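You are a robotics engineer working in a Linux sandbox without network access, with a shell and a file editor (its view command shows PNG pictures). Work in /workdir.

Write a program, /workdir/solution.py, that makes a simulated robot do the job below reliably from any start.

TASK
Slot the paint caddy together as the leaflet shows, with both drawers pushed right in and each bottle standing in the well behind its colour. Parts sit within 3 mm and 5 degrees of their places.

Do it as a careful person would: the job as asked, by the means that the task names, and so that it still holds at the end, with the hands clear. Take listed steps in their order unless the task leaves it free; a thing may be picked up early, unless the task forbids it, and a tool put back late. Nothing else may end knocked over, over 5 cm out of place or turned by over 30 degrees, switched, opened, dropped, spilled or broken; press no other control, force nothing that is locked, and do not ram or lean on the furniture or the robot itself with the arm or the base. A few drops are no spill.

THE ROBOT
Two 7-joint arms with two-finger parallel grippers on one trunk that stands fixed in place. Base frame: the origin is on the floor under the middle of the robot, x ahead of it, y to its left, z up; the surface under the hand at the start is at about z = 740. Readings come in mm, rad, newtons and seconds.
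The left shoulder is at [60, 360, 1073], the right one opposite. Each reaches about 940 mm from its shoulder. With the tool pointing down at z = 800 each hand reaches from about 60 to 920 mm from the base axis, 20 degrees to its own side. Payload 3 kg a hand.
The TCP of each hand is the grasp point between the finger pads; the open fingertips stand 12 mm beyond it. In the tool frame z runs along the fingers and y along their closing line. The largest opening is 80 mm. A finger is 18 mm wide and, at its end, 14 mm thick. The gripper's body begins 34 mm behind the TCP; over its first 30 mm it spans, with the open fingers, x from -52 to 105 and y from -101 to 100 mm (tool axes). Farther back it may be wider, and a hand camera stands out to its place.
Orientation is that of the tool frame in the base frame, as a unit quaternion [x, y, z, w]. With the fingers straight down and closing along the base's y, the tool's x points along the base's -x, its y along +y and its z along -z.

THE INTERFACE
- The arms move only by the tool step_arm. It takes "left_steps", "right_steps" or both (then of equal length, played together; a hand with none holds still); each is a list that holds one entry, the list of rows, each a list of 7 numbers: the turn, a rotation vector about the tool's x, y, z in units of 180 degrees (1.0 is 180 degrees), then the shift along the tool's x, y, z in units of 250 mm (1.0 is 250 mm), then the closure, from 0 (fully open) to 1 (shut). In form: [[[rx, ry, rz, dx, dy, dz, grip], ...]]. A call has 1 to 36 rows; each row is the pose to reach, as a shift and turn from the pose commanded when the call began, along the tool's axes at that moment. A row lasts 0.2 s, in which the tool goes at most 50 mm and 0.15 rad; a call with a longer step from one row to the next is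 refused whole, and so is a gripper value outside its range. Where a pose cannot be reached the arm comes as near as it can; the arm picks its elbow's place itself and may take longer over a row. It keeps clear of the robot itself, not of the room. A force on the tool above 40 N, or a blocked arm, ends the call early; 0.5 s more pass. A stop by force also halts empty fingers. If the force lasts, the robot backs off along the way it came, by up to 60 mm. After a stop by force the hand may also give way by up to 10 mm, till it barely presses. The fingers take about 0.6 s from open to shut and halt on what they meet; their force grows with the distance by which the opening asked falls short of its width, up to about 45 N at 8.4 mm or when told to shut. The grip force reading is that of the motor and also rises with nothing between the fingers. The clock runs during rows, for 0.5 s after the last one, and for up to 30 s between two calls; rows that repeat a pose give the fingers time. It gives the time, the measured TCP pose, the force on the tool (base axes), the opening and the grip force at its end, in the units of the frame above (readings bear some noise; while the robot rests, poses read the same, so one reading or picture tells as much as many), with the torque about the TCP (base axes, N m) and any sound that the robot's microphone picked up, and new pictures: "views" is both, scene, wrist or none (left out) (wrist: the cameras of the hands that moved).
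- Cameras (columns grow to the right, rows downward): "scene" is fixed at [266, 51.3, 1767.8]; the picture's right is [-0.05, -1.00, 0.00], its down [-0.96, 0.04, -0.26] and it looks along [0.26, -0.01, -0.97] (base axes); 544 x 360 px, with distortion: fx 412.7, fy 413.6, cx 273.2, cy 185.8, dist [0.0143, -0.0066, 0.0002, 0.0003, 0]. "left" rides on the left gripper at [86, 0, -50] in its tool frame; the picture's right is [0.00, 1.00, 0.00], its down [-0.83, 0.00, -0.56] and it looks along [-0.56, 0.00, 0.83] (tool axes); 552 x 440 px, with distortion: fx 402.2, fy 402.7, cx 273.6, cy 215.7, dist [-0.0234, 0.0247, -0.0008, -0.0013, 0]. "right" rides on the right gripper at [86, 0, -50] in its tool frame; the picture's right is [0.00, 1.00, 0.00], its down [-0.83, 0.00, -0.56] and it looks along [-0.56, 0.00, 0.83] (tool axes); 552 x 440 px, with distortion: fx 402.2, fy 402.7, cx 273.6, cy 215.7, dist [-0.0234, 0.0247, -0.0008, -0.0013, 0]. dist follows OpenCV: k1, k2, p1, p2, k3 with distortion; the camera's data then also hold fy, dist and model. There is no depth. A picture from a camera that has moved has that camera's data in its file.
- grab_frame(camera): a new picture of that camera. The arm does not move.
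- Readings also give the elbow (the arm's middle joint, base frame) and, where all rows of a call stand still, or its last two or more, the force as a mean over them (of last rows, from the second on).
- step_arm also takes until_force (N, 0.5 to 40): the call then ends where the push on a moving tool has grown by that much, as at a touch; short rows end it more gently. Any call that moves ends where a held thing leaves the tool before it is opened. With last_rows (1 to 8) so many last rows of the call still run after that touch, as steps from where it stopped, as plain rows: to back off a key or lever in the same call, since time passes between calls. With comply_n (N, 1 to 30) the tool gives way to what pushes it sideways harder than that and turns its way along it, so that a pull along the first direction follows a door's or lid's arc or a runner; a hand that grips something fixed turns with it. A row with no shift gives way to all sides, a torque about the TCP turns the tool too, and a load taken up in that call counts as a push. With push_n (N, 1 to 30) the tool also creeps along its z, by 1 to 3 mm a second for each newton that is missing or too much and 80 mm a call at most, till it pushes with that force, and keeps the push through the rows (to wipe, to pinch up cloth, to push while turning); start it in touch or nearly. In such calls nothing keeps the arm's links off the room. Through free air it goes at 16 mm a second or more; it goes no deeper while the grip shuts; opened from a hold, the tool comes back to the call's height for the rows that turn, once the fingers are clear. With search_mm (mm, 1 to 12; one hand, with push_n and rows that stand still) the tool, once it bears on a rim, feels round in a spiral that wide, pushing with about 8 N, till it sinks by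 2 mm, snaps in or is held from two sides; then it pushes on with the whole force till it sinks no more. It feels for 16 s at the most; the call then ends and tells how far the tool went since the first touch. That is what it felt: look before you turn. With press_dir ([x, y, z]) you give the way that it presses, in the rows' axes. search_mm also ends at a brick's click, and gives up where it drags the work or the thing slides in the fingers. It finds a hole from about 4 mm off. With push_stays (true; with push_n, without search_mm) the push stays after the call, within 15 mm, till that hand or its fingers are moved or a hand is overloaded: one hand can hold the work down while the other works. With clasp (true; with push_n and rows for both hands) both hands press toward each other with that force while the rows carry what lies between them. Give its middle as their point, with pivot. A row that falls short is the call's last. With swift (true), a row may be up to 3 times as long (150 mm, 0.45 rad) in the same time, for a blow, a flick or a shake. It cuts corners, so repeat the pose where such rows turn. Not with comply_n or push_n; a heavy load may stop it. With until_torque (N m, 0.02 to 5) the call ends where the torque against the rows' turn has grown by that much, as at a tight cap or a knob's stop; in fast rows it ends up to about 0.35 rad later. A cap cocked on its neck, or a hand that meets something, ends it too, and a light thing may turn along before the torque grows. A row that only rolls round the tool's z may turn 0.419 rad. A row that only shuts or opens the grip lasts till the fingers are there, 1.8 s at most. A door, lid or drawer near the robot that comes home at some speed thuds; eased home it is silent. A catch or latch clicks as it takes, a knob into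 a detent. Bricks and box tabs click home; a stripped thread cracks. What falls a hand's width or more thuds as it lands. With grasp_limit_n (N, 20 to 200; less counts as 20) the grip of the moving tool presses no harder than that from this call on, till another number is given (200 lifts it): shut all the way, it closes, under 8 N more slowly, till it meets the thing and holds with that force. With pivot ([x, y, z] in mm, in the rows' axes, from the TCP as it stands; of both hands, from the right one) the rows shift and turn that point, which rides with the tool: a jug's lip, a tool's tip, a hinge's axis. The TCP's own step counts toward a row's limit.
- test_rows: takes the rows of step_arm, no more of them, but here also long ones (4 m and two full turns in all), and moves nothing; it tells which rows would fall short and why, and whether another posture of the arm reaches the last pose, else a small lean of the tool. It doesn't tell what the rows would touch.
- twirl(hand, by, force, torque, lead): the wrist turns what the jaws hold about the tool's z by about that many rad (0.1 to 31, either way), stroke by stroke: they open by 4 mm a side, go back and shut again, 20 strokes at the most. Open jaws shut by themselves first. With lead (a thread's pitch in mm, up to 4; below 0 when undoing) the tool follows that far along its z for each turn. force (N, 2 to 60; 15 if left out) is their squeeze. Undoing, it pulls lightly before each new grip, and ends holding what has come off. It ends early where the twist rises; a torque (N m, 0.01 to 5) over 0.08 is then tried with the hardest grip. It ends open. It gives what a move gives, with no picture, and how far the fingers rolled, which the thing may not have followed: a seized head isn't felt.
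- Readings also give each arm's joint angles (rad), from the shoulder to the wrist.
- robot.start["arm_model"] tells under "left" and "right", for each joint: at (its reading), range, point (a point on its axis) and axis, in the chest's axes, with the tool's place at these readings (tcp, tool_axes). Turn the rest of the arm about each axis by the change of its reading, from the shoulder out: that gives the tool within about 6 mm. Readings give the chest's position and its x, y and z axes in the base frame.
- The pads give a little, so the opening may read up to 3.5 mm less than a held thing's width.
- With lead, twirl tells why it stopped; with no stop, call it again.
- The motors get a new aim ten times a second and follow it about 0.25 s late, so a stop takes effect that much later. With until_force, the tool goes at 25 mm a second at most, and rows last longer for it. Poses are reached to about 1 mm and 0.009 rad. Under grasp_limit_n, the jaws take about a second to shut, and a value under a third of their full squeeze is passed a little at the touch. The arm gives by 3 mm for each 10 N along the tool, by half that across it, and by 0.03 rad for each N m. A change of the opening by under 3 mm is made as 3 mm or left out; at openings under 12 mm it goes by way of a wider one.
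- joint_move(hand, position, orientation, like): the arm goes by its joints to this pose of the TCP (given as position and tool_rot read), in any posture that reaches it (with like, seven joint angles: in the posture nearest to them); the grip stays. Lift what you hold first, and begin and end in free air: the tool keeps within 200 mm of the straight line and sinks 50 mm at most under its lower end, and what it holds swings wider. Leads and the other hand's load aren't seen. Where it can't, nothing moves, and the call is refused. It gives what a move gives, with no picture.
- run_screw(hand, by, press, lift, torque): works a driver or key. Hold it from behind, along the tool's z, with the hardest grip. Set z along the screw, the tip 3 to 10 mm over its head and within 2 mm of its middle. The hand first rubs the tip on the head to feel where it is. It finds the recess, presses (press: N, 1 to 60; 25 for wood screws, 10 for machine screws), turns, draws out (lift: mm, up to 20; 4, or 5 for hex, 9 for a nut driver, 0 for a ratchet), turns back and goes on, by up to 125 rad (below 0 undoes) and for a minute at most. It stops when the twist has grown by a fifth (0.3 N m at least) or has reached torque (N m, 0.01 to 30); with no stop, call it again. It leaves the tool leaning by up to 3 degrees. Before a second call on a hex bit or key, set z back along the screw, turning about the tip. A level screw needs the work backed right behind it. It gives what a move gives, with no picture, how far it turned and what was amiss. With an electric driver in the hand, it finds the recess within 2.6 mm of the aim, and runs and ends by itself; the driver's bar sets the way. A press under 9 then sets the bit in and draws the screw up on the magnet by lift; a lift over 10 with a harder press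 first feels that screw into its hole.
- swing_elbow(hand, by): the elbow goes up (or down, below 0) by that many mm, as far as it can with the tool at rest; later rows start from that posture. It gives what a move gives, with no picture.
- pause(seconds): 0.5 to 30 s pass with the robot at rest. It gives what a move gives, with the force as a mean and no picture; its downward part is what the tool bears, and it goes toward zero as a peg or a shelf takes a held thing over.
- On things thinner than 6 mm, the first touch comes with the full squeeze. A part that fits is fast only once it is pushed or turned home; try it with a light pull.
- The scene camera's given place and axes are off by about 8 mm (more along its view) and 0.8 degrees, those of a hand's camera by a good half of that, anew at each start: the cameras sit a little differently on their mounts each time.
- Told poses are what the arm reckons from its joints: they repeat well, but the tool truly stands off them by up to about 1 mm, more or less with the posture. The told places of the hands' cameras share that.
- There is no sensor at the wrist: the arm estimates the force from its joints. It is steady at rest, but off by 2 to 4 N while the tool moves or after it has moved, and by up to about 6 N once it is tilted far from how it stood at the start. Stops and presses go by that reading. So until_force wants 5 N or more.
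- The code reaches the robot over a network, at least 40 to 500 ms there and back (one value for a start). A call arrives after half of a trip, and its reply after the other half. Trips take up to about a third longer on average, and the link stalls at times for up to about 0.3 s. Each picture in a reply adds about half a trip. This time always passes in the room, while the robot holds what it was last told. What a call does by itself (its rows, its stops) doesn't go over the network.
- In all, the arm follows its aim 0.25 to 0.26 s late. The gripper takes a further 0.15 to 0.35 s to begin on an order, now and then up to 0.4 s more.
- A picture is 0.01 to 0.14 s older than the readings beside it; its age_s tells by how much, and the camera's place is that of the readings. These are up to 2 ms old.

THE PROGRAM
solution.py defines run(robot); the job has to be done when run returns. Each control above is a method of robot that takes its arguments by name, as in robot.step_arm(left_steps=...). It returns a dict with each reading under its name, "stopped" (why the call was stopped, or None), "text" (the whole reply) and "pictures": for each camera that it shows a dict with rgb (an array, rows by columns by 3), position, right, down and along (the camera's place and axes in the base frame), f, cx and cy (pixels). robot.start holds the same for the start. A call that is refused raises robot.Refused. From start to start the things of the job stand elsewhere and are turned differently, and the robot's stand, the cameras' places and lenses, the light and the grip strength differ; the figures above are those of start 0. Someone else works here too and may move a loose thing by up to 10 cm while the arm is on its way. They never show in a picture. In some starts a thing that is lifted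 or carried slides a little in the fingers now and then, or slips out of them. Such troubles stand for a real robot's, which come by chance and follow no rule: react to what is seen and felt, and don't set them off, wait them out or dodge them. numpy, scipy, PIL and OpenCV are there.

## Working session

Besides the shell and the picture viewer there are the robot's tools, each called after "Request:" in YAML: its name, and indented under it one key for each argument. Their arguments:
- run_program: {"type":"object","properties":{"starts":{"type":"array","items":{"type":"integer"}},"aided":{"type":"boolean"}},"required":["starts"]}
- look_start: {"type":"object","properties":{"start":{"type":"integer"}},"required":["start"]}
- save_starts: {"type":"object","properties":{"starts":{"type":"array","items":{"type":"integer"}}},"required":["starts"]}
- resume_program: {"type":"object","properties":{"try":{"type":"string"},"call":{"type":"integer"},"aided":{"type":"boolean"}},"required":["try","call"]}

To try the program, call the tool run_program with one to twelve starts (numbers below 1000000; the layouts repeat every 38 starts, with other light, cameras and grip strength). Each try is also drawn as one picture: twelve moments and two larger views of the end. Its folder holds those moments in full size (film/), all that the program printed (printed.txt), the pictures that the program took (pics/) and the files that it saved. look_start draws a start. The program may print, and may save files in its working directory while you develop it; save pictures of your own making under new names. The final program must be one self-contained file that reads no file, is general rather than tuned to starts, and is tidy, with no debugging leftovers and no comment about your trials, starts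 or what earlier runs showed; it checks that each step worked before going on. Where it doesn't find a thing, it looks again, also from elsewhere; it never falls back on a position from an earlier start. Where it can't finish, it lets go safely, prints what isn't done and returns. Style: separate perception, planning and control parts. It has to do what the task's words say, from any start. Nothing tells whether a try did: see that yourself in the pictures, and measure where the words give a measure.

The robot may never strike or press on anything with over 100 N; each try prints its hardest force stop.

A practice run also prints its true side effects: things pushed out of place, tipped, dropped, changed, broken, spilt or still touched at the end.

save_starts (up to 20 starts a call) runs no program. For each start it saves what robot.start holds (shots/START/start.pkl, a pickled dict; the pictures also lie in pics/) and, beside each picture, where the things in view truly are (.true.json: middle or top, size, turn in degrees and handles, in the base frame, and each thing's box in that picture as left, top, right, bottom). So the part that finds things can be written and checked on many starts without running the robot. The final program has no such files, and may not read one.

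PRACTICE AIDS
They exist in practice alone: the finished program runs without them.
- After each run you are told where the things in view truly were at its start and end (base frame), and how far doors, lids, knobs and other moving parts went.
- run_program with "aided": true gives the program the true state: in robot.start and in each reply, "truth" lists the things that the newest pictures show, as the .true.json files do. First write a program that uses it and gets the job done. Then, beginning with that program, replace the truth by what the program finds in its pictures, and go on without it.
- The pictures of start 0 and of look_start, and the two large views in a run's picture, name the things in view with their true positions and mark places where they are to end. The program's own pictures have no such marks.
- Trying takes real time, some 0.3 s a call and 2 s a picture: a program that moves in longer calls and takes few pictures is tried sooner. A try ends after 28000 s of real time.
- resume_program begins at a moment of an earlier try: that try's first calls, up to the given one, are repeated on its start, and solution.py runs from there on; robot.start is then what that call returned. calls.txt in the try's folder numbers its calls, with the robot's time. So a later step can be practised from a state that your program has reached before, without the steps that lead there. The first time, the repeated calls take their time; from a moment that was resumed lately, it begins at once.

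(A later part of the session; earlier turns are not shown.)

```bash
cd /workdir && cat src/d_detect.py src/e_world.py
```

```text
COLOURS = ("red", "green", "blue")
SEARCH_CELL = 1.5
SEARCH_DIRECTIONS = 16
SPACE_CELL = 4.0
RANDOM = np.random.default_rng(0)


def rim_maps(view, low, shape, z):
    """For each direction, how much each cell of a level plane looks like the rim of a lit, pale face."""
    key = (tuple(low), shape, z)
    if key not in view.memo:
        rows, columns = np.mgrid[:shape[0], :shape[1]] * SEARCH_CELL
        pixels = view.project(np.dstack([low[0] + rows, low[1] + columns, np.full(shape, z)]))
        blur = 0.4 * SEARCH_CELL * view.focal[0] / max(view.eye[2] - z, 60)
        image = np.log(view.sample(cv2.GaussianBlur(view.rgb[..., 0], (0, 0), blur), pixels) + 8)
        pale = cv2.dilate(view.sample(view.mask("pale"), pixels), np.ones((3, 3))) * view.in_frame(pixels)
        slope = np.dstack([cv2.Sobel(image, cv2.CV_32F, *order) for order in ((0, 1), (1, 0))]) / 8
        strength = np.clip(np.linalg.norm(slope, axis=2) / 0.08, 0, 1) * pale
        angles = np.arange(SEARCH_DIRECTIONS) * 2 * np.pi / SEARCH_DIRECTIONS
        agree = np.maximum(unit(slope) @ np.array([np.cos(angles), np.sin(angles)]), 0) ** 4
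        maps = (cv2.dilate(np.float32(strength * agree[..., k]), np.ones((3, 3))) for k in range(SEARCH_DIRECTIONS))
        view.memo[key] = [np.ascontiguousarray(image[::2, ::2]) for image in maps]
    return view.memo[key]


def rim_template(thing):
    """Points on the rims that a thing and its seated parts show from above, and the way into each face."""
    eye = 1e6 * Z
    members = [(member.shape, shift(z=TABLE) @ inv(thing.pose) @ member.pose) for member in thing.family()]
    rims = []
    for shape, pose in members:
        points, _, inward = shape.edges(carry(inv(pose), eye), pose[2, :3])
        rims.append(np.c_[carry(pose, points), inward @ pose[:3, :3].T][inward.any(1)])
    rims = np.vstack(rims)
    for shape, pose in members:
        above = carry(inv(pose), rims[:, :3] + 0.3 * rims[:, 3:] + 0.1 * Z)
        rims = rims[~rays_blocked(above, carry(inv(pose), eye), shape.hiding)]
    return rims[np.linspace(0, len(rims) - 1, min(len(rims), 90)).astype(int)]


def propose_by_rims(view, thing, centre, span, count=4):
    """Likely poses of a thing that stands on the table within span of the centre, the best first."""
    rims = rim_template(thing)
    radius = np.linalg.norm(rims[:, :2], axis=1).max()
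    step, border = 2 * SEARCH_CELL, 42
    size = 2 * int(span / step) + 1
    low = np.round(centre[:2]) - (size // 2 + border) * step
    maps = [rim_maps(view, low, (2 * (size + 2 * border),) * 2, round(z)) for z in rims[:, 2]]
    best, best_yaw = np.zeros((2, size, size), np.float32)
    for yaw in np.linspace(0, 2 * np.pi, int(1.3 * radius) + 10, endpoint=False):
        spin = turn(Z * yaw)
        cells = np.round(carry(spin, rims[:, :3])[:, :2] / step).astype(int) + border
        directions = np.round((np.arctan2(rims[:, 4], rims[:, 3]) + yaw) * SEARCH_DIRECTIONS / (2 * np.pi)).astype(int)
        total = np.zeros((size, size), np.float32)
        for level, (row, column), direction in zip(maps, cells, directions):
            total += level[direction % SEARCH_DIRECTIONS][row:row + size, column:column + size]
        best_yaw[total > best] = yaw
        best = np.maximum(best, total)
    peaks = np.argwhere((best == ndimage.maximum_filter(best, 9)) & (best > 0.4 * len(rims)))
    peaks = sorted(peaks, key=lambda cell: -best[tuple(cell)])[:count]
    return [flat_pose(*(low + (cell + border) * step), best_yaw[tuple(cell)] + flip)
            for cell in peaks for flip in (0, np.pi)]


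def bottle_match(view, colour, pose, offsets):
    """How well the picture's colours fit a bottle at this pose, shifted by each of the offsets."""
    eye = carry(inv(pose), view.eye)
    toward = unit(eye * (1, 1, 0))
    across = np.cross(Z, toward)
    own, white = view.mask(colour), view.mask("white")
    bands = [(own, ((12, 6, 0), (12, 12, 0), (12, 38, 0), (12, 43, 0), (10.5, 49, 0.5))),
             (white, ((9, 57, 0), (9, 61, 0), (7, 65.5, 1.3), (4.3, 72, 0.1), (1.5, 78, 9))),
             (np.maximum(own, white), ((12, 20, 0), (12, 30, 0)))]
    scores = []
    for image, rings in bands:
        spokes = [np.cos(a) * toward + np.sin(a) * across for a in (-0.8, 0, 0.8)]
        points = np.array([r * spoke + z * Z for r, z, _ in rings for spoke in spokes])
        normals = unit([spoke + slope * Z for _, _, slope in rings for spoke in spokes])
        weights = np.maximum((normals * unit(eye - points)).sum(1), 0.01)
        pixels = view.project(carry(pose, points) + offsets[:, None])
        scores.append((view.sample(image, pixels) * view.in_frame(pixels, 0)) @ weights / weights.sum())
    beside = np.array([side * 16 * across + z * Z for side in (-1, 1) for z in (6, 25, 42)])
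    outside = 1 - view.sample(own, view.project(carry(pose, beside) + offsets[:, None])).mean(1)
    return np.sqrt(scores[0] * scores[1]) * (0.7 + 0.3 * scores[2]) * outside


def propose_bottles(view, thing, centre, span, count=3):
    """Likely poses of a standing bottle, from the patches of its colour."""
    _, _, stats, middles = cv2.connectedComponentsWithStats(view.mask(thing.colour).astype(np.uint8))
    grid = np.array([(x, y, 0) for x in range(-36, 37, 3) for y in range(-36, 37, 3)], float)
    found = []
    for pixel in middles[1:][stats[1:, cv2.CC_STAT_AREA] > 20]:
        pose = flat_pose(*view.on_level(pixel, TABLE + 30)[:2], 0)
        if np.abs(pose[:2, 3] - centre[:2]).max() < span + 30:
            scores = bottle_match(view, thing.colour, pose, grid)
            found.append((scores.max(), shift(*grid[scores > scores.max() - 0.01].mean(0)) @ pose))
    return [pose for score, pose in sorted(found, key=lambda f: -f[0])[:count] if score > 0.5]


def patch(view, image, thing, points, scene):
    """The mean of a picture at those of a thing's points that are in sight, or None."""
    points = carry(thing.pose, points)
    seen = view.sees(points, scene)
    return view.sample(image, view.project(points[seen])[None])[0].mean(0) if seen.sum() >= 2 else None


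def bottle_colour(view, bottle, scene):
    """The share of a bottle's visible body, above and below the label, that has its colour."""
    points = np.vstack([np.c_[circle(12, sides=12), np.full(12, z)] for z in (6, 12, 38, 43)])
    facing = (points * (1, 1, 0) / 12 * unit(carry(inv(bottle.pose), view.eye) - points)).sum(1) > 0.2
    share = patch(view, view.mask(bottle.colour), bottle, points[facing], scene) if facing.any() else None
    return 1.0 if share is None else share


def dot_colours(view, top, scene):
    """The colour of the dot before each well, or None where it is hidden or is none of the three."""
    colours = []
    for x in WELL_X:
        points = np.c_[circle(2.5, x, DOT_Y, 6), np.full(6, PLATE)]
        red, blue, _ = tint if (tint := patch(view, view.tint, top, points, scene)) is not None else (0.2, -0.2, 0)
        colours.append("red" if red > 0.5 else "blue" if blue > 0.05 and red < 0 else "green" if red < -0.08 else None)
    return colours


def drawer_attitude(views, drawer, scene):
    """Of the poses with a drawer's outline, the one whose open side and white front the views bear out best."""
    band = np.array([(x, 0, z) for x in (-29, 29) for z in (8, 21, 34)]
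                    + [(x, 0, z) for x in (-27.5, 27.5) for z in (0, 42)])
    front = np.vstack([band - 31.5 * Y, [(x, -33, z) for x in (-15, 15) for z in (12, 26)]])
    before, merits = drawer.pose, np.array([0.06, 0, 0, 0])
    poses = [before @ shift(z=21) @ turn(np.pi * axis) @ shift(z=-21) for axis in (0 * X, X, Y, Z)]
    for (k, drawer.pose), view in itertools.product(enumerate(poses), views):
        edges = agreement(view, drawer, scene)[0]
        wood, *ends = (patch(view, view.tint, drawer, points, scene) for points in (band, front, front * (1, -1, 1)))
        white = [0 if wood is None or end is None else (wood - end) @ (1, -1, 0) for end in ends]
        merits[k] += (2 * edges.sum() - len(edges)) / 250 + white[0] - white[1]
    drawer.pose = before
    return poses[merits.argmax()]


def is_turned_about(view, thing, scene):
    """Whether a view shows a board the other way round, which leaves its outline and most other edges in place."""
    before, tallies = thing.pose, []
    for thing.pose in before @ spins(2):
        agree = np.concatenate([agreement(view, member, scene)[0] for member in thing.family()])
        tallies.append((agree.sum(), (~agree).sum()))
    thing.pose = before
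    (hits, misses), (turned_hits, turned_misses) = tallies
    return turned_hits > hits + 10 and turned_misses < misses


def looks_right(view, thing, scene):
    """Tests that tell a part from those with a like outline, and its front from its back."""
    def tint(points):
        return patch(view, view.tint, thing, np.array(points, float), scene)

    kind = thing.shape.kind
    if thing.shape in BOARDS and is_turned_about(view, thing, scene):
        return False
    if kind == "bottle":
        return bottle_match(view, thing.colour, thing.pose, np.zeros((1, 3)))[0] > 0.6
    if kind == "drawer" and thing.upright:
        front, back = (tint([(x, y, 42) for x in (-24, -20, -16, 16, 20, 24)]) for y in (-31.5, 31.5))
        white = front is not None and back is not None and (back - front) @ (1, -1, 0) > 0.04
        return white and np.allclose(drawer_attitude([view], thing, scene), thing.pose)
    if kind == "base" and not thing.children:
        slot, board = (tint([(x, y, BASE_HEIGHT) for y in (-12, -4, 4)]) for x in (0, 12))
        return slot is not None and board is not None and board[2] - slot[2] > 0.3
    return True


def family_support(view, thing, scene):
    shares, counts = np.array([support(view, member, scene) for member in thing.family()]).T
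    return shares @ counts / max(counts.sum(), 1), counts.sum()


def overlaps(thing, others):
    """Whether a thing is where another one is already known to be."""
    for other in others:
        near = carry(inv(other.pose) @ thing.pose, thing.shape.corners.mean(0))
        low, high = other.shape.corners.min(0), other.shape.corners.max(0)
        if other.root() is not thing and ((near > low - 1) & (near < high + 1)).all():
            return True
    return False


def detect(view, thing, others, centre, span):
    """Search a view for a thing that stands on the table. It gets the pose found, or keeps its own."""
    before, scene = thing.pose, others + thing.family()
    best = (0.0, before)
    for pose in (propose_bottles if thing.shape is BOTTLE else propose_by_rims)(view, thing, centre, span):
        thing.pose = pose
        fit([view], [thing], scene, [ON_TABLE if view.mount.error.any() else ROUGHLY_ON_TABLE], (4, 2.5, 1.5, 0.8))
        share, count = family_support(view, thing, scene)
        enough = count >= (20 if thing.shape is BOTTLE else 0.6 * len(rim_template(thing)))
        if enough and share > best[0] and not overlaps(thing, others) and looks_right(view, thing, scene):
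            best = (share, thing.pose)
    found = best[0] > (0.5 if thing.shape is BOTTLE else 0.7)
    thing.pose = best[1] if found else before
    return found


def calibrate_roughly(views, things, scene):
    """Fit a camera's error on its mount, and the things' poses, to where each of its views by itself shows them."""
    mount, sightings = views[0].mount, []
    mount.error = np.zeros(6)
    for view, thing in itertools.product(views, things):
        before, others = thing.pose, [other for other in scene if other.root() is not thing]
        if view.in_frame(view.project(before[:3, 3]), -40) and detect(view, thing, others, before[:3, 3], 30):
            if gap(thing.pose, before)[1] < rad(10):
                sightings.append((view, thing, view.project(carry(thing.pose, thing.shape.corners))))
        thing.pose = before
    starts = [(*thing.pose[:2, 3], np.degrees(yaw_of(thing.pose))) for thing in things]

    def errors(state):
        mount.error = state[:6] * MOUNT_SPREAD
        for thing, (x, y, yaw) in zip(things, starts + state[6:].reshape(-1, 3)):
            thing.pose = flat_pose(x, y, rad(yaw))
        misses = [view.project(carry(thing.pose, thing.shape.corners)) - pixels for view, thing, pixels in sightings]
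        return np.concatenate([state[:6], state[6:] / 30, *map(np.ravel, misses)])

    errors(optimize.least_squares(errors, np.zeros(6 + 3 * len(things)), loss="soft_l1", max_nfev=40).x)


def silhouette(view, things):
    image = np.zeros(view.rgb.shape[:2], np.uint8)
    for thing in things:
        for points in carry(thing.pose, thing.shape.corners).reshape(-1, 8, 3):
            cv2.fillConvexPoly(image, cv2.convexHull(view.project(points).round().astype(np.int32)), 1)
    return cv2.dilate(image, np.ones((5, 5)))


def evidence(views, colour, grid, others, room):
    """For each point of a grid in space, how much the views speak for something unknown of this colour there."""
    total = np.zeros(grid.shape[:-1])
    for view in views:
        pixels, rays = view.project(grid), grid - view.eye
        ground = view.eye + rays * (TABLE - view.eye[2]) / rays[..., 2:]
        known = silhouette(view, [other for other in others if other.shape is not HOLDER and colour == "birch"])
        explained = (view.sample(known, pixels) > 0) | (room(ground) < 4)
        seen = np.array([view.sees(points.reshape(-1, 3), others) for points in grid]).reshape(total.shape)
        total += seen * np.where(view.sample(view.mask(colour), pixels) > 0.5, np.where(explained, 0.2, 1), -2)
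    for other in others:
        local = carry(inv(other.pose), grid)
        for low, high in other.shape.boxes:
            total[((local > low + 2) & (local < high - 2)).all(-1)] = -2
    return np.where(room(grid) < 4, np.minimum(total, 0), total)


def propose_in_space(views, thing, others, centre, room, count=16):
    """Likely poses, in any attitude, of a thing near the centre: those that best fill its colour in all views."""
    low = np.r_[centre[:2] - 160, TABLE - SPACE_CELL]
    grid = low + SPACE_CELL * np.moveaxis(np.indices((81, 81, 38)), 0, -1)
    others = [other for other in others if np.linalg.norm(other.pose[:2, 3] - centre[:2]) < 330]
    field = evidence(views, thing.colour or "birch", grid, others, room)
    if thing.shape is BOTTLE:
        layers = [(field, np.array([(*p, z) for p in circle(7, sides=4) for z in (3, 11, 39, 45)])),
                  (evidence(views, "white", grid, others, room), np.outer((25, 57, 63, 73), Z))]
    else:
        layers = [(field, thing.shape.filling()), (-0.6 * np.maximum(field, 0), thing.shape.girdle())]
    middle = (thing.shape.corners.min(0) + thing.shape.corners.max(0)) / 2

    def scores(places, attitudes):
        total = -0.02 * places[:, 2]
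        for values, points in layers:
            cells = ((points - middle) @ attitudes.as_matrix().swapaxes(1, 2) + places[:, None] - low) / SPACE_CELL
            filled = ndimage.map_coordinates(values, cells.reshape(-1, 3).T, order=1, cval=-4)
< truncated lines 268-310 >
..., 3)
    return FLOOR_PLAN.reshape(-1, 3)[field.argmax()]


def leaflet_pose(x, y, yaw):
    return flat_pose(x, y, yaw) @ turn(-X * LEAFLET_LEAN)


def detect_leaflet(views, leaflet):
    """Find the lower edge of the leaflet: the long straight border where the mat gives way to white card."""
    xs, ys = np.arange(600, 1150, 3.0), np.arange(-420, 421, 3.0)
    ground = np.dstack([*np.meshgrid(xs, ys, indexing="ij"), np.full((len(xs), len(ys)), TABLE)])
    border = np.zeros(ground.shape[:2], np.float32)
    for view in views:
        before, behind = view.project(ground - 4 * X), view.project(ground + 4 * X)
        edge = view.sample(view.mask("mat"), before) * view.sample(view.mask("white"), behind)
        border = np.maximum(border, edge * view.in_frame(behind))
    best = (0.0, None)
    for slope in np.linspace(-0.2, 0.2, 41):
        sheared = np.array([np.roll(border[:, k], -round(slope * y / 3)) for k, y in enumerate(ys)]).T
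        scores = ndimage.uniform_filter(sheared, (2, 140), mode="constant")
        row, column = np.unravel_index(scores.argmax(), scores.shape)
        if scores[row, column] > best[0]:
            best = (scores[row, column], leaflet_pose(xs[row] + slope * ys[column], ys[column], -np.pi / 2 - slope))
    if best[0] > 0.35:
        leaflet.pose = best[1]
    return best[0] > 0.35


FLOOR_CELL = 5.0
FLOOR_PLAN = np.dstack([*np.meshgrid(np.arange(200, 1101, FLOOR_CELL), np.arange(-600, 601, FLOOR_CELL), indexing="ij"),
                        np.full((181, 241), TABLE)])
NUDGED = looseness((3, 3, 1), (0.3, 0.3, 3))
LYING_STILL = looseness((1.5, 1.5, 0.5), (0.7, 0.7, 1.5))
IN_ITS_PLACE = looseness((3, 3, 3), (2, 2, 2))


def lowest(poses, boxes):
    """The height of the lowest corner of the boxes at each pose."""
    return (poses[..., 2, :3] @ corners(boxes).T).min(-1) + poses[..., 2, 3]


def set_on_table(thing):
    """Correct a thing's pose so that it stands flat on the table."""
    thing.pose = flat_pose(*thing.pose[:2, 3], yaw_of(thing.pose))


def in_the_fingers(tool, slide, swing, drop=2.0):
    """A prior for a held part: it can slide and turn only in the plane of the pads, and slides most easily down."""
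    across = tool[:3, 1]
    up = unit(Z - across[2] * across)
    return looseness((slide, 0.3, drop), (0.3, swing, 0.3), np.c_[np.cross(across, up), across, up])


def likely_slides(tool, pose, is_round):
    """How a part at a pose may have moved in the fingers: pairs of a shift and a swing about the closing line."""
    if is_round:
        return [(-drop * pose[:3, 2], 0.0) for drop in range(-6, 22, 3)]
    across = tool[:3, 1]
    down, lever = unit(across[2] * across - Z), np.cross(Z, (pose - tool)[:3, 3]) @ across
    slides = list(itertools.product(range(-6, 22, 3), (0, -6, 6)))
    swings = itertools.product((0, 4), range(-40, 41, 4)) if abs(lever) > 8 else []
    return [(drop * down, rad(angle)) for drop, angle in (*slides, *swings)]


def drawer_front(view, caddy, x):
    """Where a drawer's white front meets the base, as a y in the caddy's frame, or None if no front shows."""
    ys = np.arange(-42, -30, 0.25)
    line = np.array([[(x + across, y, BASE_HEIGHT) for across in range(-22, 23, 4)] for y in ys])
    board, front = (view.sample(view.tint, view.project(carry(caddy.pose, line + step)))
                    for step in (-1.2 * Y, 1.2 * Z))
    contrast = np.median((board - front) @ (1, -1, 0), axis=1)
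    return ys[contrast > 0.9 * contrast.max()].mean() if contrast.max() > 0.08 else None


class World:
    """What is known of the table: where the parts are, and where the mat is bare."""

    def __init__(self):
        self.holder, self.base, self.top = Thing("panel holder", HOLDER), Thing("base", BASE), Thing("top", TOP)
        self.short_panels = [Thing("short panel", SHORT_PANEL) for _ in SLOT_X]
        self.back_panel = Thing("back panel", BACK_PANEL)
        self.drawers = [Thing("drawer", DRAWER) for _ in DRAWER_X]
        self.bottles = [Thing(colour + " bottle", BOTTLE, colour=colour) for colour in COLOURS]
        self.leaflet = Thing("leaflet", leaflet_shape(), leaflet_pose(FLOOR_PLAN[-1, 0, 0], 0, -np.pi / 2))
        self.parts = [self.holder, self.top, self.base, *self.drawers, *self.bottles,
                      *self.short_panels, self.back_panel]
        for panel in self.parts[-4:]:
            panel.seat(self.holder, self.empty_places(panel, self.holder)[0])
        self.missing = [thing for thing in self.parts if thing.parent is None]
        self.bare = np.zeros(FLOOR_PLAN.shape[:2], bool)
        self.dot_votes = np.zeros((len(WELL_X), len(COLOURS)))
        self.site = None  # where the caddy is to be built, once that is chosen
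        self.holder_shift = np.zeros(3)  # how far the hands have slid the holder

    def scene(self):
        """All parts whose place is known."""
        return [thing for thing in self.parts if thing.root() not in self.missing]

    def standing(self):
        """The known parts that are neither held nor seated in another one."""
        return [thing for thing in self.scene() if thing.parent is None]

    def obstacles(self, *without):
        return [t for t in self.scene() if t.root() in self.parts and t not in without] + [self.leaflet]

    def skyline(self, point):
        """The height of the tallest part near a point."""
        near = [t for t in self.obstacles()[:-1] if np.linalg.norm((t.pose[:3, 3] - point)[:2]) < 130]
        return max((carry(t.pose, t.shape.corners)[:, 2].max() for t in near), default=TABLE)

    def is_loose(self, thing):
        """Whether a part stands by itself, so that it can simply be set aside."""
        return thing in (self.top, *self.drawers, *self.bottles) and thing.parent is None and not thing.fallen

    def empty_places(self, thing, frame):
        """The places that a part may take in the base or the holder, in their frame."""
        places = PLACES[frame.shape].get(thing.shape, [])
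        if thing.shape is BOTTLE:
            places = [place for place, colour in zip(places, self.well_colours() or ()) if colour == thing.colour]
        taken = [other.local for other in frame.children if other.shape is thing.shape]
        return [place for place in places if all(gap(place, pose)[0] > 35 for pose in taken)]

    def well_colours(self):
        """The colour that belongs to each well, or None while the dots seen leave it in doubt."""
        orders = sorted(itertools.permutations(range(len(COLOURS))),
                        key=lambda order: -self.dot_votes[range(len(order)), order].sum())
        best, second = (self.dot_votes[range(len(order)), order].sum() for order in orders[:2])
        return [COLOURS[k] for k in orders[0]] if best >= second + 2 else None

    def lose(self, thing):
        thing.unseat()
        if thing not in self.missing:
            self.missing.append(thing)

    def search(self, view, thing, centre, span):
        """Look near the centre for a missing part that stands on the table. Returns whether it was found."""
        found = thing.shape.kind != "panel" and detect(view, thing, self.scene(), centre, span)
        if found:
            self.missing.remove(thing)
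            thing.fallen = False
        return found

    def search_fallen(self, views, thing, centre):
        """Look near the centre for a missing part that may lie anyhow, or may be in a place of its own after all."""
        if thing in (self.holder, self.base):
            return
        places = [(frame, place) for frame in (self.holder, self.base) for place in self.empty_places(thing, frame)]
        guesses = [shift(z=z) @ frame.pose @ place for frame, place in places for z in (0, TAB)]
        guesses += propose_in_space(views, thing, self.scene(), centre, self.room)
        if detect_in_space(views, thing, self.scene(), guesses):
            self.missing.remove(thing)
            thing.fallen = thing.shape.kind == "panel" or not thing.upright or abs(thing.pose[2, 3] - TABLE) > 2.5 or (
                thing.shape.mismatch(thing.pose, flat_pose(*thing.pose[:2, 3], yaw_of(thing.pose))) > 4)
            for frame, place in places:
                if thing.shape.mismatch(thing.pose, frame.pose @ place) < 3.5:
                    thing.seat(frame, place)

    def track(self, view, thing, prior):
        """Refit a thing where it is thought to be. Returns whether it is there, or None if the view cannot tell."""
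        before, scene = thing.pose, self.scene()
        count = family_support(view, thing, scene)[1]
        if count < 14:
            return None
        fit([view], [thing], scene, [16 * prior], (1.5, 0.8))
        near, share = thing.pose, family_support(view, thing, scene)[0]
        if share < (0.75 if thing.shape is BOTTLE else 0.92):
            thing.pose = before
            fit([view], [thing], scene, [prior])
            wide_share = family_support(view, thing, scene)[0]
            thing.pose, share = (thing.pose, wide_share) if wide_share > share + 0.06 else (near, share)
        if thing.shape is BOTTLE:
            share = min(share + 0.2, 1.5 * bottle_colour(view, thing, scene))
        if share > 0.6:
            return True
        thing.pose = before
        return False if count >= (30 if thing.shape is BOTTLE else 50) and share < 0.45 else None

    def track_held(self, view, thing):
        """Refit a held part. It may have slid down or swung between the pads, which shows in its crosswise edges."""
        before, tool, scene, is_round = thing.pose, thing.parent.pose, self.scene(), thing.shape is BOTTLE
        if family_support(view, thing, scene)[1] < 14:
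            return
        near, wide = ((0.4, 0.4), (0.2, 0.3)) if is_round else ((0.75, 1), (1.5, 3))
        edge_on = thing.shape.kind == "panel"
        doubt, good_enough, lead = (4, 0.75, 0.14) if edge_on else (1, 0.85, 0.1)

        def refit(spread, reaches):
            # Seen edge on, a slight error in a panel's apparent thickness would pass for a shift along the view.
            # So its lengthwise edges are only let tell where it is between the pads.
            fit([view], [thing], scene, [in_the_fingers(tool, *spread)], reaches, lengthwise=0.0 if edge_on else 1.0)
            if edge_on:
                fit([view], [thing], scene, [in_the_fingers(tool, 0.005, 0.005, 0.005)], (1.5, 0.8))
            return even_support(view, thing, scene, doubt)

        fits = [(refit(near, (1.5, 0.8)), thing.pose)]
        for drop, angle in likely_slides(tool, before, is_round) if fits[0][0] < good_enough else ():
            thing.pose = shift(*drop) @ tool @ turn(Y * angle) @ inv(tool) @ before
            fits.append((refit(wide, (3, 1.5, 0.8)) - lead - min(abs(angle) / 2.6, 0.06), thing.pose))
        share, pose = max(fits, key=lambda option: option[0])
        thing.pose = pose if share > 0.45 else before

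    def is_seated(self, view, thing):
        """Whether a part is in the place that it is thought to be seated in, or None if the view cannot tell."""
        place = thing.local
        there = self.track(view, thing, IN_ITS_PLACE)
        distance, angle = gap(thing.local, place)
        thing.local = place
        return there and bool(distance < 2.2 and angle < rad(4))

    def observe(self, view):
        """Bring all that stands in a view up to date. Returns the things that were seen."""
        seen = []
        for thing in self.standing():
            if not thing.fallen:
                set_on_table(thing)
            there = self.track(view, thing, LYING_STILL if thing.fallen else NUDGED)
            if thing.shape in BOARDS and is_turned_about(view, thing, self.scene()):
                thing.pose, there = thing.pose @ turn(Z * np.pi), True
            if there:
                seen.append(thing)
                if thing.fallen and thing.shape is DRAWER and np.linalg.norm(view.eye - thing.pose[:3, 3]) < 240:
                    thing.pose = drawer_attitude([view], thing, self.scene())
            elif there is not None:
                self.lose(thing)
        for thing in list(self.missing):
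            centre = thing.pose[:3, 3]
            if view.in_frame(view.project(centre), -150) and self.search(view, thing, centre, 130):
                seen.append(thing)
        if self.top.root() in seen and self.top.upright:
            for well, colour in enumerate(dot_colours(view, self.top, self.scene())):
                self.dot_votes[well] += np.array(COLOURS) == colour
        return seen

    def discover(self, views, things):
        """Search whole views for those of the things that are missing."""
        for view, thing in itertools.product(views, things):
            if thing in self.missing:
                self.search(view, thing, view.on_level(view.centre, TABLE), 300)

    def calibrate(self, views):
        """Fit one camera's error on its mount, together with the wooden parts that its views show.

        Returns the views that bear the result out.
        """
        things, scene = [t for t in self.standing() if t.shape is not BOTTLE], self.scene()
        if not things:
            return []
        priors, pairs = [ON_TABLE] * len(things), list(itertools.product(views, things))
        calibrate_roughly(views, things, scene)
        fit(views, things, scene, priors, (5, 3, 1.5), calibrate=True)
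        moved = [pair for pair in pairs if family_support(*pair, scene)[0] < 0.5]
        fit(views, things, scene, priors, (1.5, 0.8, 0.8), calibrate=True, skip=moved)
        return [pair[0] for pair in pairs if (np.array(family_support(*pair, scene)) > (0.7, 50)).all()]

    def map_mat(self, views):
        """Note where the mat is bare, or is covered only by parts that are kept track of."""
        for view in views:
            seen = view.sees(FLOOR_PLAN.reshape(-1, 3), []).reshape(self.bare.shape)
            self.bare |= seen & (view.sample(view.mask("mat"), view.project(FLOOR_PLAN)) > 0.5)
        along = np.arange(-450, 451, 2.0)
        behind = flat_pose(*self.leaflet.pose[:2, 3], yaw_of(self.leaflet.pose)) @ shift(y=30)
        beside = along[self.room(carry(behind, along[:, None] * X)) > 12]
        left, right = beside[beside < 0].max(initial=-450), beside[beside > 0].min(initial=450)
        spare = min((right - left - LEAFLET_WIDTH) / 2, 15)
        self.leaflet.shape = leaflet_shape((left + spare, right - spare))
        for thing in self.standing():
            extent = np.abs(thing.shape.corners).max(0) + 20
            self.bare |= (np.abs(carry(inv(thing.pose), FLOOR_PLAN)) < extent)[..., :2].all(2)

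    def room(self, points):
        """How far each point is from the table's edge and from all that is no part of the job."""
        distance = ndimage.distance_transform_edt(np.pad(self.bare, 1)) * FLOOR_CELL
        cells = (points - FLOOR_PLAN[0, 0]).reshape(-1, 3)[:, :2] / FLOOR_CELL + 1
        return ndimage.map_coordinates(distance, cells.T, order=1).reshape(points.shape[:-1])
```

```bash
cd /workdir && sed -n 266,312p src/d_detect.py; cat src/g_control.py
```

```text
            cells = ((points - middle) @ attitudes.as_matrix().swapaxes(1, 2) + places[:, None] - low) / SPACE_CELL
            filled = ndimage.map_coordinates(values, cells.reshape(-1, 3).T, order=1, cval=-4)
            total += filled.reshape(len(places), -1).mean(1)
        return total

    likely = ndimage.gaussian_filter(np.maximum(field, 0) ** 2, 2).ravel().argsort()[-2500:]
    places, attitudes = np.tile(grid.reshape(-1, 3)[likely], (16, 1)), Rotation.random(16 * len(likely), RANDOM)
    for spread in np.geomspace(1, 0.1, 30):
        # At first the best of all guesses are kept, and then the best of each one's variations.
        merits = scores(places, attitudes)
        best = merits.argsort()[-150:] if spread == 1 else merits.reshape(150, -1).argmax(1) + 12 * np.arange(150)
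        steps = spread * RANDOM.normal(size=(150 * 12, 6)) * (np.arange(150 * 12) % 12 > 0)[:, None]
        places = places[best.repeat(12)] + 5 * steps[:, :3]
        attitudes = Rotation.from_rotvec(0.2 * steps[:, 3:]) * attitudes[best.repeat(12)]
    poses = []
    for k in 12 * np.argsort(-merits[best]):
        pose = make_pose(places[k], attitudes[k].as_matrix()) @ shift(*-middle)
        if len(poses) < count and all(thing.shape.mismatch(pose, other) > 4 + len(poses) for other in poses):
            poses.append(pose)
    return poses


def detect_in_space(views, thing, others, guesses):
    """Try guesses at the pose of a thing that may have fallen anyhow. It gets the pose found, or keeps its own."""
    before, scene = thing.pose, others + [thing]
    best = (0.0, before)
    for pose, flip in itertools.product([before, *guesses], spins(2 if thing.shape is TOP else 1)):
        thing.pose = pose @ flip
        fit(views, [thing], scene, [ANYHOW], (5, 3, 2, 1.2, 0.8))
        if thing.shape is DRAWER:
            thing.pose = drawer_attitude(views, thing, scene)
            fit(views, [thing], scene, [ANYHOW], (2, 1.2, 0.8))
        shares, counts = np.array([support(view, thing, scene) for view in views]).T
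        share = shares @ counts / (counts.sum() + 15)
        if share > best[0] and not overlaps(thing, others) and any(looks_right(view, thing, scene) for view in views):
            best = (share, thing.pose)
    found = best[0] > (0.5 if thing.shape is BOTTLE else 0.62)
    thing.pose = best[1] if found else before
    return found


def likeliest_spot(views, thing, others, room):
    """Where on the table the views show the most of a thing's colour that nothing known explains."""
    grid = (FLOOR_PLAN + 12 * Z)[:, :, None]
    field = ndimage.gaussian_filter(np.maximum(evidence(views, thing.colour or "birch", grid, others, room), 0), 3)
    return FLOOR_PLAN.reshape(-1, 3)[field.argmax()]

# ======================================================================================
# Control
# ======================================================================================

class Setback(Exception):
    """A step has not worked. The job takes stock and tries it again."""


class Arm:
    """One arm with its gripper and camera. A part that it holds is seated in its hand."""

    def __init__(self, robot, name, readings):
        self.robot, self.name, self.readings = robot, name, readings
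        chest = make_pose(readings["chest position"], np.transpose(readings["chest axes"]))
        self.reach = Reach(readings["arm_model"][name], chest)
        self.mount = Mount()
        self.hand = Thing(name + " hand", None)
        self.read({})
        self.aim, self.asked_opening, self.grasp = self.pose, OPEN, None
        self.fell_short = False
        self.rest = tool_pose((400, 480 * self.reach.side, 1080), 0.0)

    def read(self, reply):
        self.readings.update(reply)
        axes = Rotation.from_quat(self.readings[self.name + "_tool_rot"]).as_matrix()
        self.hand.pose = make_pose(self.readings[self.name + "_position"], axes)

    @property
    def pose(self):
        return self.hand.pose

    @property
    def opening(self):
        return self.readings[self.name + "_grip_width"]

    @property
    def held(self):
        return self.hand.children[0] if self.hand.children else None

    @property
    def hold(self):
        """The grasp as the part now sits in the fingers, with the opening that it takes to let go."""
        return replace(self.grasp, pose=inv(self.held.local), opening=min(self.grasp.width + 12, OPEN))

    @property
    def at_rest(self):
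        return gap(self.pose, self.rest)[0] < 10

    @property
    def joints(self):
        return self.readings[self.name + "_joint angles"]

    @property
    def wound(self):
        """How far the upper arm is turned about itself; with the elbow up this is small."""
        return abs(self.joints[2])

    @property
    def tangled(self):
        """Whether straight moves have run a joint to its end or soon will, as with a wrist that has flipped over."""
        return self.fell_short or self.wound > np.pi / 2 or abs(self.joints[4]) > np.pi / 2 and self.joints[5] < -0.15

    def boxes(self):
        """Boxes round the hand and what it holds, in the tool's axes."""
        loads = [carry(thing.local, thing.shape.corners) for thing in self.hand.children]
        return np.array([*hand_boxes(self.opening), *([load.min(0), load.max(0)] for load in loads)])

    def view_of(self, reply):
        return View(reply["pictures"][self.name], self.mount, self.pose, self.opening)

    def command(self, control, **arguments):
        try:
            reply = control(**arguments)
        except self.robot.Refused as refusal:
            raise Setback(f"the robot refused an order for the {self.name} hand: {refusal}") from refusal
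        self.read(reply)
        return reply

    def look(self):
        return self.view_of(self.command(self.robot.grab_frame, camera=self.name))

    def raise_elbow(self):
        """From move to move the elbow drifts to the side, till a joint comes to its end. Bring it back up."""
        if self.wound > 0.4:
            self.command(self.robot.swing_elbow, hand=self.name, by=200)

    def unwind(self):
        """Rise as well as the joints allow, and high above the table go back by the joints to the posture of rest."""
        for _ in range(8):
            if (rise := self.rest[2, 3] - self.pose[2, 3]) > 25:
                self.follow(self.reach.line(self.aim, self.reach.within(shift(z=rise) @ self.aim), STEADY))
        if self.pose[2, 3] < self.rest[2, 3] - 80:
            raise Setback(f"the {self.name} hand does not get up")
        self.command(self.robot.joint_move, hand=self.name, position=self.rest[:3, 3].tolist(),
                     orientation=Rotation.from_matrix(self.rest[:3, :3]).as_quat().tolist(),
                     like=self.readings["arm_model"][self.name]["at"])
        self.aim, self.fell_short = self.pose, False

    def follow(self, poses, **options):
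        """Run through the poses, one to a row. Returns False if the robot stopped on the way."""
        for first in range(0, len(poses), 36):
            batch = poses[first:first + 36]
            steps = inv(self.aim) @ np.array(batch)
            closure = 1 - self.asked_opening / OPEN
            rows = [[*map(float, (*twist(step) / np.pi, *step[:3, 3] / 250, closure))] for step in steps]
            reply = self.command(self.robot.step_arm, **{self.name + "_steps": [rows]}, **options)
            # The commanded pose is not told; it is reckoned from the rows and drawn toward the readings.
            error = inv(batch[-1]) @ self.pose
            astray = reply["stopped"] or np.linalg.norm(error[:3, 3]) > 3 or np.linalg.norm(twist(error)) > 0.025
            self.aim = self.pose if astray else batch[-1] @ nudge(0.2 * np.r_[error[:3, 3], twist(error)])
            if self.held and not self.has_hold():
                raise Setback(f"the {self.held.name} has slipped out of the fingers")
            if reply["stopped"]:
                return False
        return True

    def move(self, *waypoints, pace=FAST):
        """Move in straight lines through free air, with a halt at each corner."""
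        for way in (waypoints, waypoints[-1:]):
            legs = [leg for leg in zip((self.aim, *way), way) if change(*leg) > 0.1]
            if not self.follow([pose for leg in legs for pose in (*self.reach.line(*leg, pace), leg[1])]):
                break
            distance, angle = gap(self.pose, way[-1])
            if distance < 6 and angle < 0.06:
                return
            self.raise_elbow()
        else:
            self.fell_short = True
        raise Setback(f"the {self.name} hand did not get where it was sent")

    def settle(self, target, tolerance):
        """Get the held part as near to a pose as the joints' friction allows, by a few small corrections."""
        for _ in range(5):
            if misfit(self.held, target) < tolerance:
                break
            error = inv(self.pose) @ self.tool_for(target)
            self.move(self.aim @ nudge(0.6 * np.r_[error[:3, 3], twist(error)]), pace=GENTLE)

    def tool_for(self, target):
        """The tool's pose that puts the held part at the target."""
        return target @ inv(self.held.local)

    def feel(self, *waypoints, force=8.0):
        """Move slowly through the waypoints till something resists. Returns whether it got to the last."""
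        legs = zip((self.aim, *waypoints), waypoints)
        return self.follow([pose for leg in legs for pose in self.reach.line(*leg, (4.0, 0.03))], until_force=force)

    def set_opening(self, opening):
        opening = float(np.clip(opening, 0, OPEN))
        if opening != self.asked_opening:
            self.asked_opening = opening
            self.follow([self.aim] * 2)

    def close_on(self, grasp):
        """Shut the fingers. Returns whether they hold something of the width expected."""
        self.set_opening(0)
        return grasp.width - 4 < self.opening < grasp.width + 2.5

    def take(self, thing, grasp):
        """Note that the fingers have closed on a part: the pads centre it and set it square between them."""
        error = inv(grasp.pose) @ inv(thing.pose) @ self.pose
        thing.seat(self.hand, inv(grasp.pose @ nudge(np.r_[error[:3, 3], twist(error)] * (1, 0, 1, 0, 1, 0))))
        self.grasp = grasp

    def has_hold(self):
        return self.opening > self.grasp.width - 4

    def let_go(self):
        opening = self.hold.opening
        self.held.unseat()
        self.set_opening(opening)
```

```bash
cd /workdir && sed -n 1,380p src/h_job.py
```

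```text
# ======================================================================================
# The job
# ======================================================================================

SURVEY = {"right": ((440, -320, -20), (690, -320, -15), (690, -50, -15)),
          "left": ((440, 240, -20), (690, 240, -15), (440, -30, -20))}  # x, y and pitch of the tool
PLAY = {"panel": 0.8, "top": 0.7, "bottle": 0.9, "drawer": 0.5}  # how well a part must be lined up
ATTEMPTS = 8


class Scout:
    """Moving the hands about the table, and looking with their cameras."""

    def __init__(self, robot):
        readings = dict(robot.start)
        self.arms = [Arm(robot, name, readings) for name in ("right", "left")]
        self.first_views = [arm.view_of(robot.start) for arm in self.arms]
        self.world = World()
        self.sought = set()  # parts that have been looked for in vain

    def other(self, arm):
        return self.arms[arm is self.arms[0]]

    def go(self, arm, pose):
        obstacles = self.world.obstacles() + [marker(self.other(arm).pose, self.other(arm).boxes())]
        if arm.tangled:
            arm.unwind()
        arm.raise_elbow()
        arm.move(*plan_travel(arm.reach, arm.aim, pose, arm.boxes(), obstacles), pace=STEADY if arm.held else FAST)

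    def withdraw(self, arm):
        if not arm.at_rest:
            self.go(arm, arm.rest)
            if arm.wound > 0.2:
                arm.unwind()

    def travel(self, arm, pose):
        """Take a hand to a pose, with the other one out of the way."""
        self.withdraw(self.other(arm))
        self.go(arm, pose)

    def above(self, arm, pose):
        """The pose, raised till the hand and its load are well clear of what stands there."""
        return arm.reach.within(raised(pose, arm.boxes(), max(TRAVEL_LEVEL, self.world.skyline(pose[:3, 3])) + 15))

    def lift(self, arm):
        arm.move(self.above(arm, arm.aim), pace=STEADY)

    def look(self, arm, around=True):
        """Take a picture and bring the held part, and all around it, up to date. Returns it and the things seen."""
        view = arm.look()
        if arm.held:
            self.world.track_held(view, arm.held)
        return view, self.world.observe(view) if around else []

    def expect(self, arm, thing):
        """Look at a thing; it counts as missing unless it is seen."""
        if thing not in self.look(arm)[1] and not thing.fallen:
            self.world.lose(thing)

    def need(self, *things):
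        for thing in things:
            if thing.root() in self.world.missing:
                raise Setback(f"the {thing.root().name} is not to be seen")

    def view_point(self, point, distance, heading, pitch=rad(-15)):
        """Go to look at a point with the hand that suits; heading gives the wanted yaw for an arm."""
        arms = [arm for arm in self.arms if arm.held] or self.arms
        plans = [plan_view(arm, self.world, point, distance, heading(arm), pitch) for arm in arms]
        best = np.argmin([cost + 0.5 * arm.at_rest for arm, (_, cost) in zip(arms, plans)])
        if np.isinf(plans[best][1]):
            raise Setback("there is no place to look from")
        if not arms[best].held:
            arms[best].set_opening(OPEN)
        self.travel(arms[best], plans[best][0])
        return self.look(arms[best])

    def survey(self, offset=0.0):
        """Look over the whole table from above. Returns the views."""
        views = []
        for arm in self.arms:
            arm.set_opening(OPEN)
            for x, y, pitch in SURVEY[arm.name]:
                self.travel(arm, tool_pose((x, y + offset, TABLE + 325), 0.0, rad(pitch)))
                views.append(arm.look())
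        return views

    def calibrate(self, arm, views):
        """Add views of a wooden part from several sides, till they agree on how the camera sits on a hand."""
        world = self.world
        for _ in range(4):
            world.discover(views[::-1], [thing for thing in world.missing if thing.shape is not BOTTLE])
            wooden = [thing.pose[:3, 3] for thing in world.standing()] or [np.array([600, 0, TABLE])]
            point = min(wooden, key=lambda p: np.linalg.norm(p[:2] - (560, 100 * arm.reach.side)))
            for yaw, pitch in ((80, -10), (0, -25), (-40, 10), (-100, -10)):
                heading = arm.reach.azimuth(point) + arm.reach.side * rad(yaw)
                pose, cost = plan_view(arm, world, point, 300, heading, rad(pitch))
                if np.isfinite(cost):
                    self.travel(arm, pose)
                    views.append(arm.look())
            own = [view for view in views if view.mount is arm.mount]
            if len(set(world.calibrate(own)) & set(own[-4:])) >= 3:
                return
            for thing in world.standing():
                world.lose(thing)
        raise Setback(f"the views of the {arm.name} camera do not agree")

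    def get_bearings(self):
        """Find all parts, learn how the cameras sit on the hands and map the free table."""
        world = self.world
        views = self.first_views + self.survey()
        detect_leaflet(views, world.leaflet)
        for arm in self.arms[::-1]:
            self.calibrate(arm, views)
        world.discover(views[::-1], list(world.missing))
        detect_leaflet(views, world.leaflet)
        world.map_mat(views)

    def look_round(self, thing, point):
        """Search the table round a point from three sides, for a missing part and for what it has knocked."""
        world, point, views = self.world, np.clip(point, (300, -540, TABLE), (930, 540, TABLE)), []
        for yaw in rad((0, 70, -70)):
            views.append(self.view_point(point, 330, lambda arm: arm.reach.azimuth(point) + yaw)[0])
            world.discover(views[-1:], [thing])
        if thing not in world.missing and False in [world.track(view, thing, NUDGED) for view in views]:
            world.lose(thing)
        for first_round in (True, False):
            for other in world.missing[::-1]:
                if other is thing or np.linalg.norm(other.pose[:2, 3] - point[:2]) < 150:
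                    world.search_fallen(views, other, point)
            for panel in list(world.holder.children) if first_round else []:
                verdicts = [world.is_seated(view, panel) for view in views]
                if verdicts.count(False) > verdicts.count(True):
                    world.lose(panel)
        if thing.shape is DRAWER and thing.fallen and thing not in world.missing:
            # Only a close look tells a drawer's open side from its bottom.
            for side in thing.pose[:3, 2] * [[1], [-1]]:
                self.view_point(carry(thing.pose, 21 * Z), 170, lambda _: np.arctan2(side[1], side[0]), 0.0)

    def find_missing(self):
        """Look for what is not where it was: first round there, then all over the table."""
        world, searched = self.world, set(self.sought)
        while nearby := [thing for thing in world.missing if thing not in searched and thing.pose[:2, 3].any()]:
            searched.add(nearby[0])
            self.look_round(nearby[0], nearby[0].pose[:3, 3])
        for offset in (50, -50):
            if set(world.missing) - self.sought and not any(arm.held for arm in self.arms):
                views, wanted = self.survey(offset), list(world.missing)
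                for view in views:
                    world.observe(view)
                world.discover(views, list(world.missing))
                for thing in wanted:
                    if thing in world.missing:
                        self.look_round(thing, likeliest_spot(views, thing, world.scene(), world.room))
                    else:
                        self.look_round(thing, thing.pose[:3, 3])
        self.sought = set(world.missing)


class Handler(Scout):
    """Taking parts, moving them and putting them down."""

    def __init__(self, robot):
        super().__init__(robot)
        self.pushes = Counter()
        self.hard_to_place = None  # a held part that has not been got back to a resting place

    def grip(self, arm, thing, grasp):
        """Close the fingers on a part, after a look from above it and another one from round it."""
        world, root, planned, boxes = self.world, thing.root(), thing.pose, hand_boxes(grasp.opening)
        arm.set_opening(grasp.opening)
        self.travel(arm, self.above(arm, backed_off(planned @ grasp.pose, 30)))
        self.expect(arm, root)
        target = thing.pose @ grasp.pose
        if root in world.missing or change(planned, thing.pose) > 12:
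            raise Setback(f"the {thing.name} has been moved")
        if separation(target[None], boxes, world.obstacles(thing)).min() < -1:
            raise Setback(f"something is in the way of the {thing.name}")
        near = backed_off(target, 30)
        arm.move(raised(near, boxes), pace=STEADY)
        if arm.feel(near, target, force=12):
            self.look(arm)
            if root in world.missing or change(target, thing.pose @ grasp.pose) > 7:
                raise Setback(f"the {thing.name} has been moved")
            if arm.close_on(grasp):
                return
        world.lose(root if root is world.base else thing)
        raise Setback(f"the fingers did not get hold of the {thing.name}")

    def pick(self, thing, plan):
        """Take a part up, and pass it to the other hand if that is the plan. Returns the last leg of the plan."""
        as_taken = inv(thing.pose) @ plan.source  # to the alike pose that suits, or to where the fingers will tip it
        self.grip(plan.arm, thing, replace(plan.grasp, pose=as_taken @ plan.grasp.pose))
        thing.pose, self.hard_to_place = thing.pose @ as_taken, None
        plan.arm.take(thing, plan.grasp)
        plan.arm.move(backed_off(plan.arm.aim, 12), pace=GENTLE)
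        self.lift(plan.arm)
        if plan.onward:
            self.hand_over(plan)
        return plan.legs()[-1]

    def hand_over(self, plan):
        giver, taker, grasp, thing = plan.arm, plan.onward.arm, plan.onward.grasp, plan.arm.held
        self.travel(giver, plan.goal @ plan.grasp.pose)
        self.look(giver, around=False)
        flip = inv(plan.goal) @ plan.onward.source
        taker.set_opening(grasp.opening)
        self.go(taker, thing.pose @ flip @ grasp.pose @ shift(z=-STAND_OFF))
        for distance in (60, 42):
            taker.move(thing.pose @ flip @ grasp.pose @ shift(z=-distance), pace=STEADY)
            self.world.track_held(taker.look(), thing)
        target = thing.pose @ flip @ grasp.pose
        taker.feel(target @ shift(z=-42), target, force=10)
        taken = gap(taker.pose, target)[0] < 6 and giver.has_hold() and taker.close_on(grasp)
        if taken:
            thing.pose = thing.pose @ flip
            taker.take(thing, grasp)
        freed = giver if taken else taker
        freed.set_opening((plan.grasp if taken else grasp).opening)
        freed.move(freed.aim @ shift(z=-STAND_OFF), pace=STEADY)
        self.withdraw(freed)
        if not taken:
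            raise Setback(f"the other hand did not get hold of the {thing.name}")
        self.look(taker, around=False)

    def regrip(self, arm):
        """Stand the held panel on the mat, let it settle between the fingers and take it afresh."""
        panel, grasp = arm.held, arm.grasp
        spots, costs = free_spots(self.world, panel, ())
        goal, cost = best_goal(arm, self.world, panel, grasp, shift(z=PANEL_HEIGHT / 2 + TAB) @ spots, costs)
        if cost > BLOCKED:
            raise Setback(f"there is no place to stand the {panel.name}")
        self.travel(arm, self.above(arm, goal @ grasp.pose))
        arm.feel(shift(z=-4) @ goal @ grasp.pose, force=15)
        goal = shift(*(arm.pose - goal @ grasp.pose)[:2, 3]) @ goal
        arm.set_opening(grasp.width + 5)
        for _ in range(2):  # as the arm springs back, the first move is only a rough one
            arm.feel(goal @ grasp.pose)
        arm.set_opening(0)
        panel.pose = goal
        arm.take(panel, grasp)
        self.lift(arm)

    def hover(self, arm, frame, place, vantage):
        """Carry the held part to above its place, and see the frame from there, wherever it has got to.

        Returns the place, turned about if the part has come to sit in the fingers in a way that needs that.
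        """
        planned, sought, turning = None, False, np.arange(len(arm.held.shape.symmetry)) > 0
        for _ in range(5):
            # The camera sees a held panel edge on, too poorly to place one that has swung.
            if arm.held.shape.kind == "panel" and gap(arm.hold.pose, arm.grasp.pose)[1] > rad(7):
                self.regrip(arm)
                planned = None
            # The last bit of the way down is felt, so the hand need not be clear there.
            goal, cost = best_goal(arm, self.world, arm.held, arm.hold, [frame.pose @ shift(z=2) @ place], turning)
            place, tool = shift(z=-2) @ inv(frame.pose) @ goal, arm.tool_for(goal)
            if np.isinf(cost) or separation(tool[None], hand_boxes(arm.hold.opening), self.world.obstacles()).min() < 0:
                break
            if planned is not None and change(planned, tool) < 12:
                return place
            planned = tool
            for stand in (vantage, shift(z=100) @ vantage @ vantage):
                self.travel(arm, self.above(arm, arm.tool_for(frame.pose @ stand @ place)))
                if frame in self.look(arm)[1] or change(planned, arm.tool_for(frame.pose @ place)) > 12:
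                    break
            else:
                if not sought:  # a leaning hand may look past a frame that is there
                    self.world.lose(frame)
            if frame in self.world.missing:
                planned, sought = None, True
                self.find_missing()
                self.need(frame)
        raise Setback(f"the way to the place of the {arm.held.name} is not free")

    def line_up(self, arm, frame, place):
        """Hold a part just short of its place in a frame. Returns False if a picture there shows it to be far off."""
        tolerance = PLAY[arm.held.shape.kind]
        for _ in range(4):
            target = frame.pose @ place
            arm.move(arm.tool_for(target), pace=GENTLE)
            arm.settle(target, tolerance)
            self.look(arm, around=arm.held.shape is not TOP)
            self.need(frame)
            if misfit(arm.held, frame.pose @ place) < tolerance + 0.3:
                return True
            if change(arm.held.pose, frame.pose @ place) > 10:
                return False
        arm.settle(frame.pose @ place, tolerance)
        return True

    def slot_in(self, arm, frame, place):
        """Lower the held part into its slots or its well, and let go once it is down."""
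        thing = arm.held
        depth = BLOCK - PLATE if thing.shape is BOTTLE else TAB
        ahead = unit((place @ inv(thing.local))[:3, 0] * (1, 1, 0))
        # The top would hide the frame from the camera, and the back panel would graze the short ones on its way down.
        vantage = shift(*{TOP: -55 * ahead, BACK_PANEL: 6 * Y}.get(thing.shape, 0 * Y))
        for error in (0, 0, 1.2, -1.2, 0):
            place = self.hover(arm, frame, place, vantage)
            ready = shift(*error * ahead + (depth + 5) * Z) @ place
            if thing.shape is BACK_PANEL:
                arm.move(arm.tool_for(frame.pose @ vantage @ ready), pace=GENTLE)
            if self.line_up(arm, frame, ready):
                level = (frame.pose @ place)[2, 3]
                arm.feel(shift(z=level - thing.pose[2, 3] - 0.5) @ arm.aim)
                if thing.pose[2, 3] - level < depth / 2:
                    arm.let_go()
                    thing.seat(frame, place)
                    self.lift(arm)
                    return self.confirm(self.look(arm)[0], thing)
            arm.move(shift(z=6) @ arm.aim, pace=GENTLE)
        raise Setback(f"the {thing.name} does not go in")

    def confirm(self, view, thing):
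        """Go on counting a part as seated only if this view, or else one from another side, shows it in its place."""
        sides = iter(yaw_of(thing.parent.pose) + rad((90, 50, 130)))
        while not self.world.is_seated(view, thing):
            if (side := next(sides, None)) is None:
                self.world.lose(thing)
                raise Setback(f"the {thing.name} is not in its place")
            view, _ = self.view_point(thing.pose[:3, 3], 230, lambda _: side)

    def set_down(self, arm, goal):
        """Lower the held part till it rests, and let go of it."""
        thing = arm.held
        self.travel(arm, self.above(arm, arm.tool_for(goal)))
        self.look(arm)
        if separation(goal[None], thing.shape.boxes, self.world.obstacles()).min() < 0:
            raise Setback(f"the place for the {thing.name} is no longer free")
        arm.move(arm.tool_for(shift(z=15) @ goal), pace=GENTLE)
        arm.feel(arm.tool_for(shift(z=-6) @ goal))
        arm.let_go()
        self.lift(arm)
        self.world.lose(thing)
        self.look(arm)

    def put_down(self, arm, goal):
        """Leave the held part at one of its resting places."""
        thing, holder = arm.held, self.world.holder
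        if thing.shape.kind == "panel":
            places = alike(self.world.empty_places(thing, holder), thing.shape).reshape(-1, 4, 4)
            self.slot_in(arm, holder, min(places, key=lambda place: change(holder.pose @ place, goal)))
        else:
            self.set_down(arm, goal)

    def put_away(self, arm):
        """Get rid of the held part: to a resting place, or if that fails, to any free spot."""
        thing, second_try = arm.held, arm.held is self.hard_to_place
        self.hard_to_place = thing
        goal, cost = best_goal(arm, self.world, thing, arm.hold, *resting_places(self.arms, self.world, thing))
        if cost < BLOCKED + 2 and not second_try:
            self.put_down(arm, goal)
        else:
            self.set_down(arm, plan_laying_down(arm, self.world))

    def clear_way(self, boxes_at, ignoring, depth=0):
        """Park the first loose part that is in the way of these boxes at these poses. Returns whether one was."""
        world = self.world
        obstacles = world.obstacles(*ignoring)
        in_way = [thing for boxes, poses in boxes_at for thing in blockers(world, np.array(poses), boxes, obstacles)]
        in_way = [thing for thing in in_way if world.is_loose(thing)]
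        if in_way:
            keep_out = [marker(pose, boxes) for boxes, poses in boxes_at for pose in poses]
            self.park(in_way[0], plan_parking(self.arms, world, in_way[0], keep_out), depth + 1)
        return bool(in_way)

    def is_blocked(self, thing, plan, depth=0):
        if plan.arm is None or depth > 3:
            raise Setback(f"there is no way to take the {thing.name}")
        hands = [(hand_boxes(leg.grasp.opening), [leg.source @ leg.grasp.pose, leg.goal @ leg.grasp.pose])
                 for leg in plan.legs()]
        return self.clear_way(hands, [thing], depth)

    def park(self, thing, plan, depth=0):
        """Carry out a plan that ends at a resting place, or else do the first thing that clears its way."""
        if not self.is_blocked(thing, plan, depth):
            last = self.pick(thing, plan)
```

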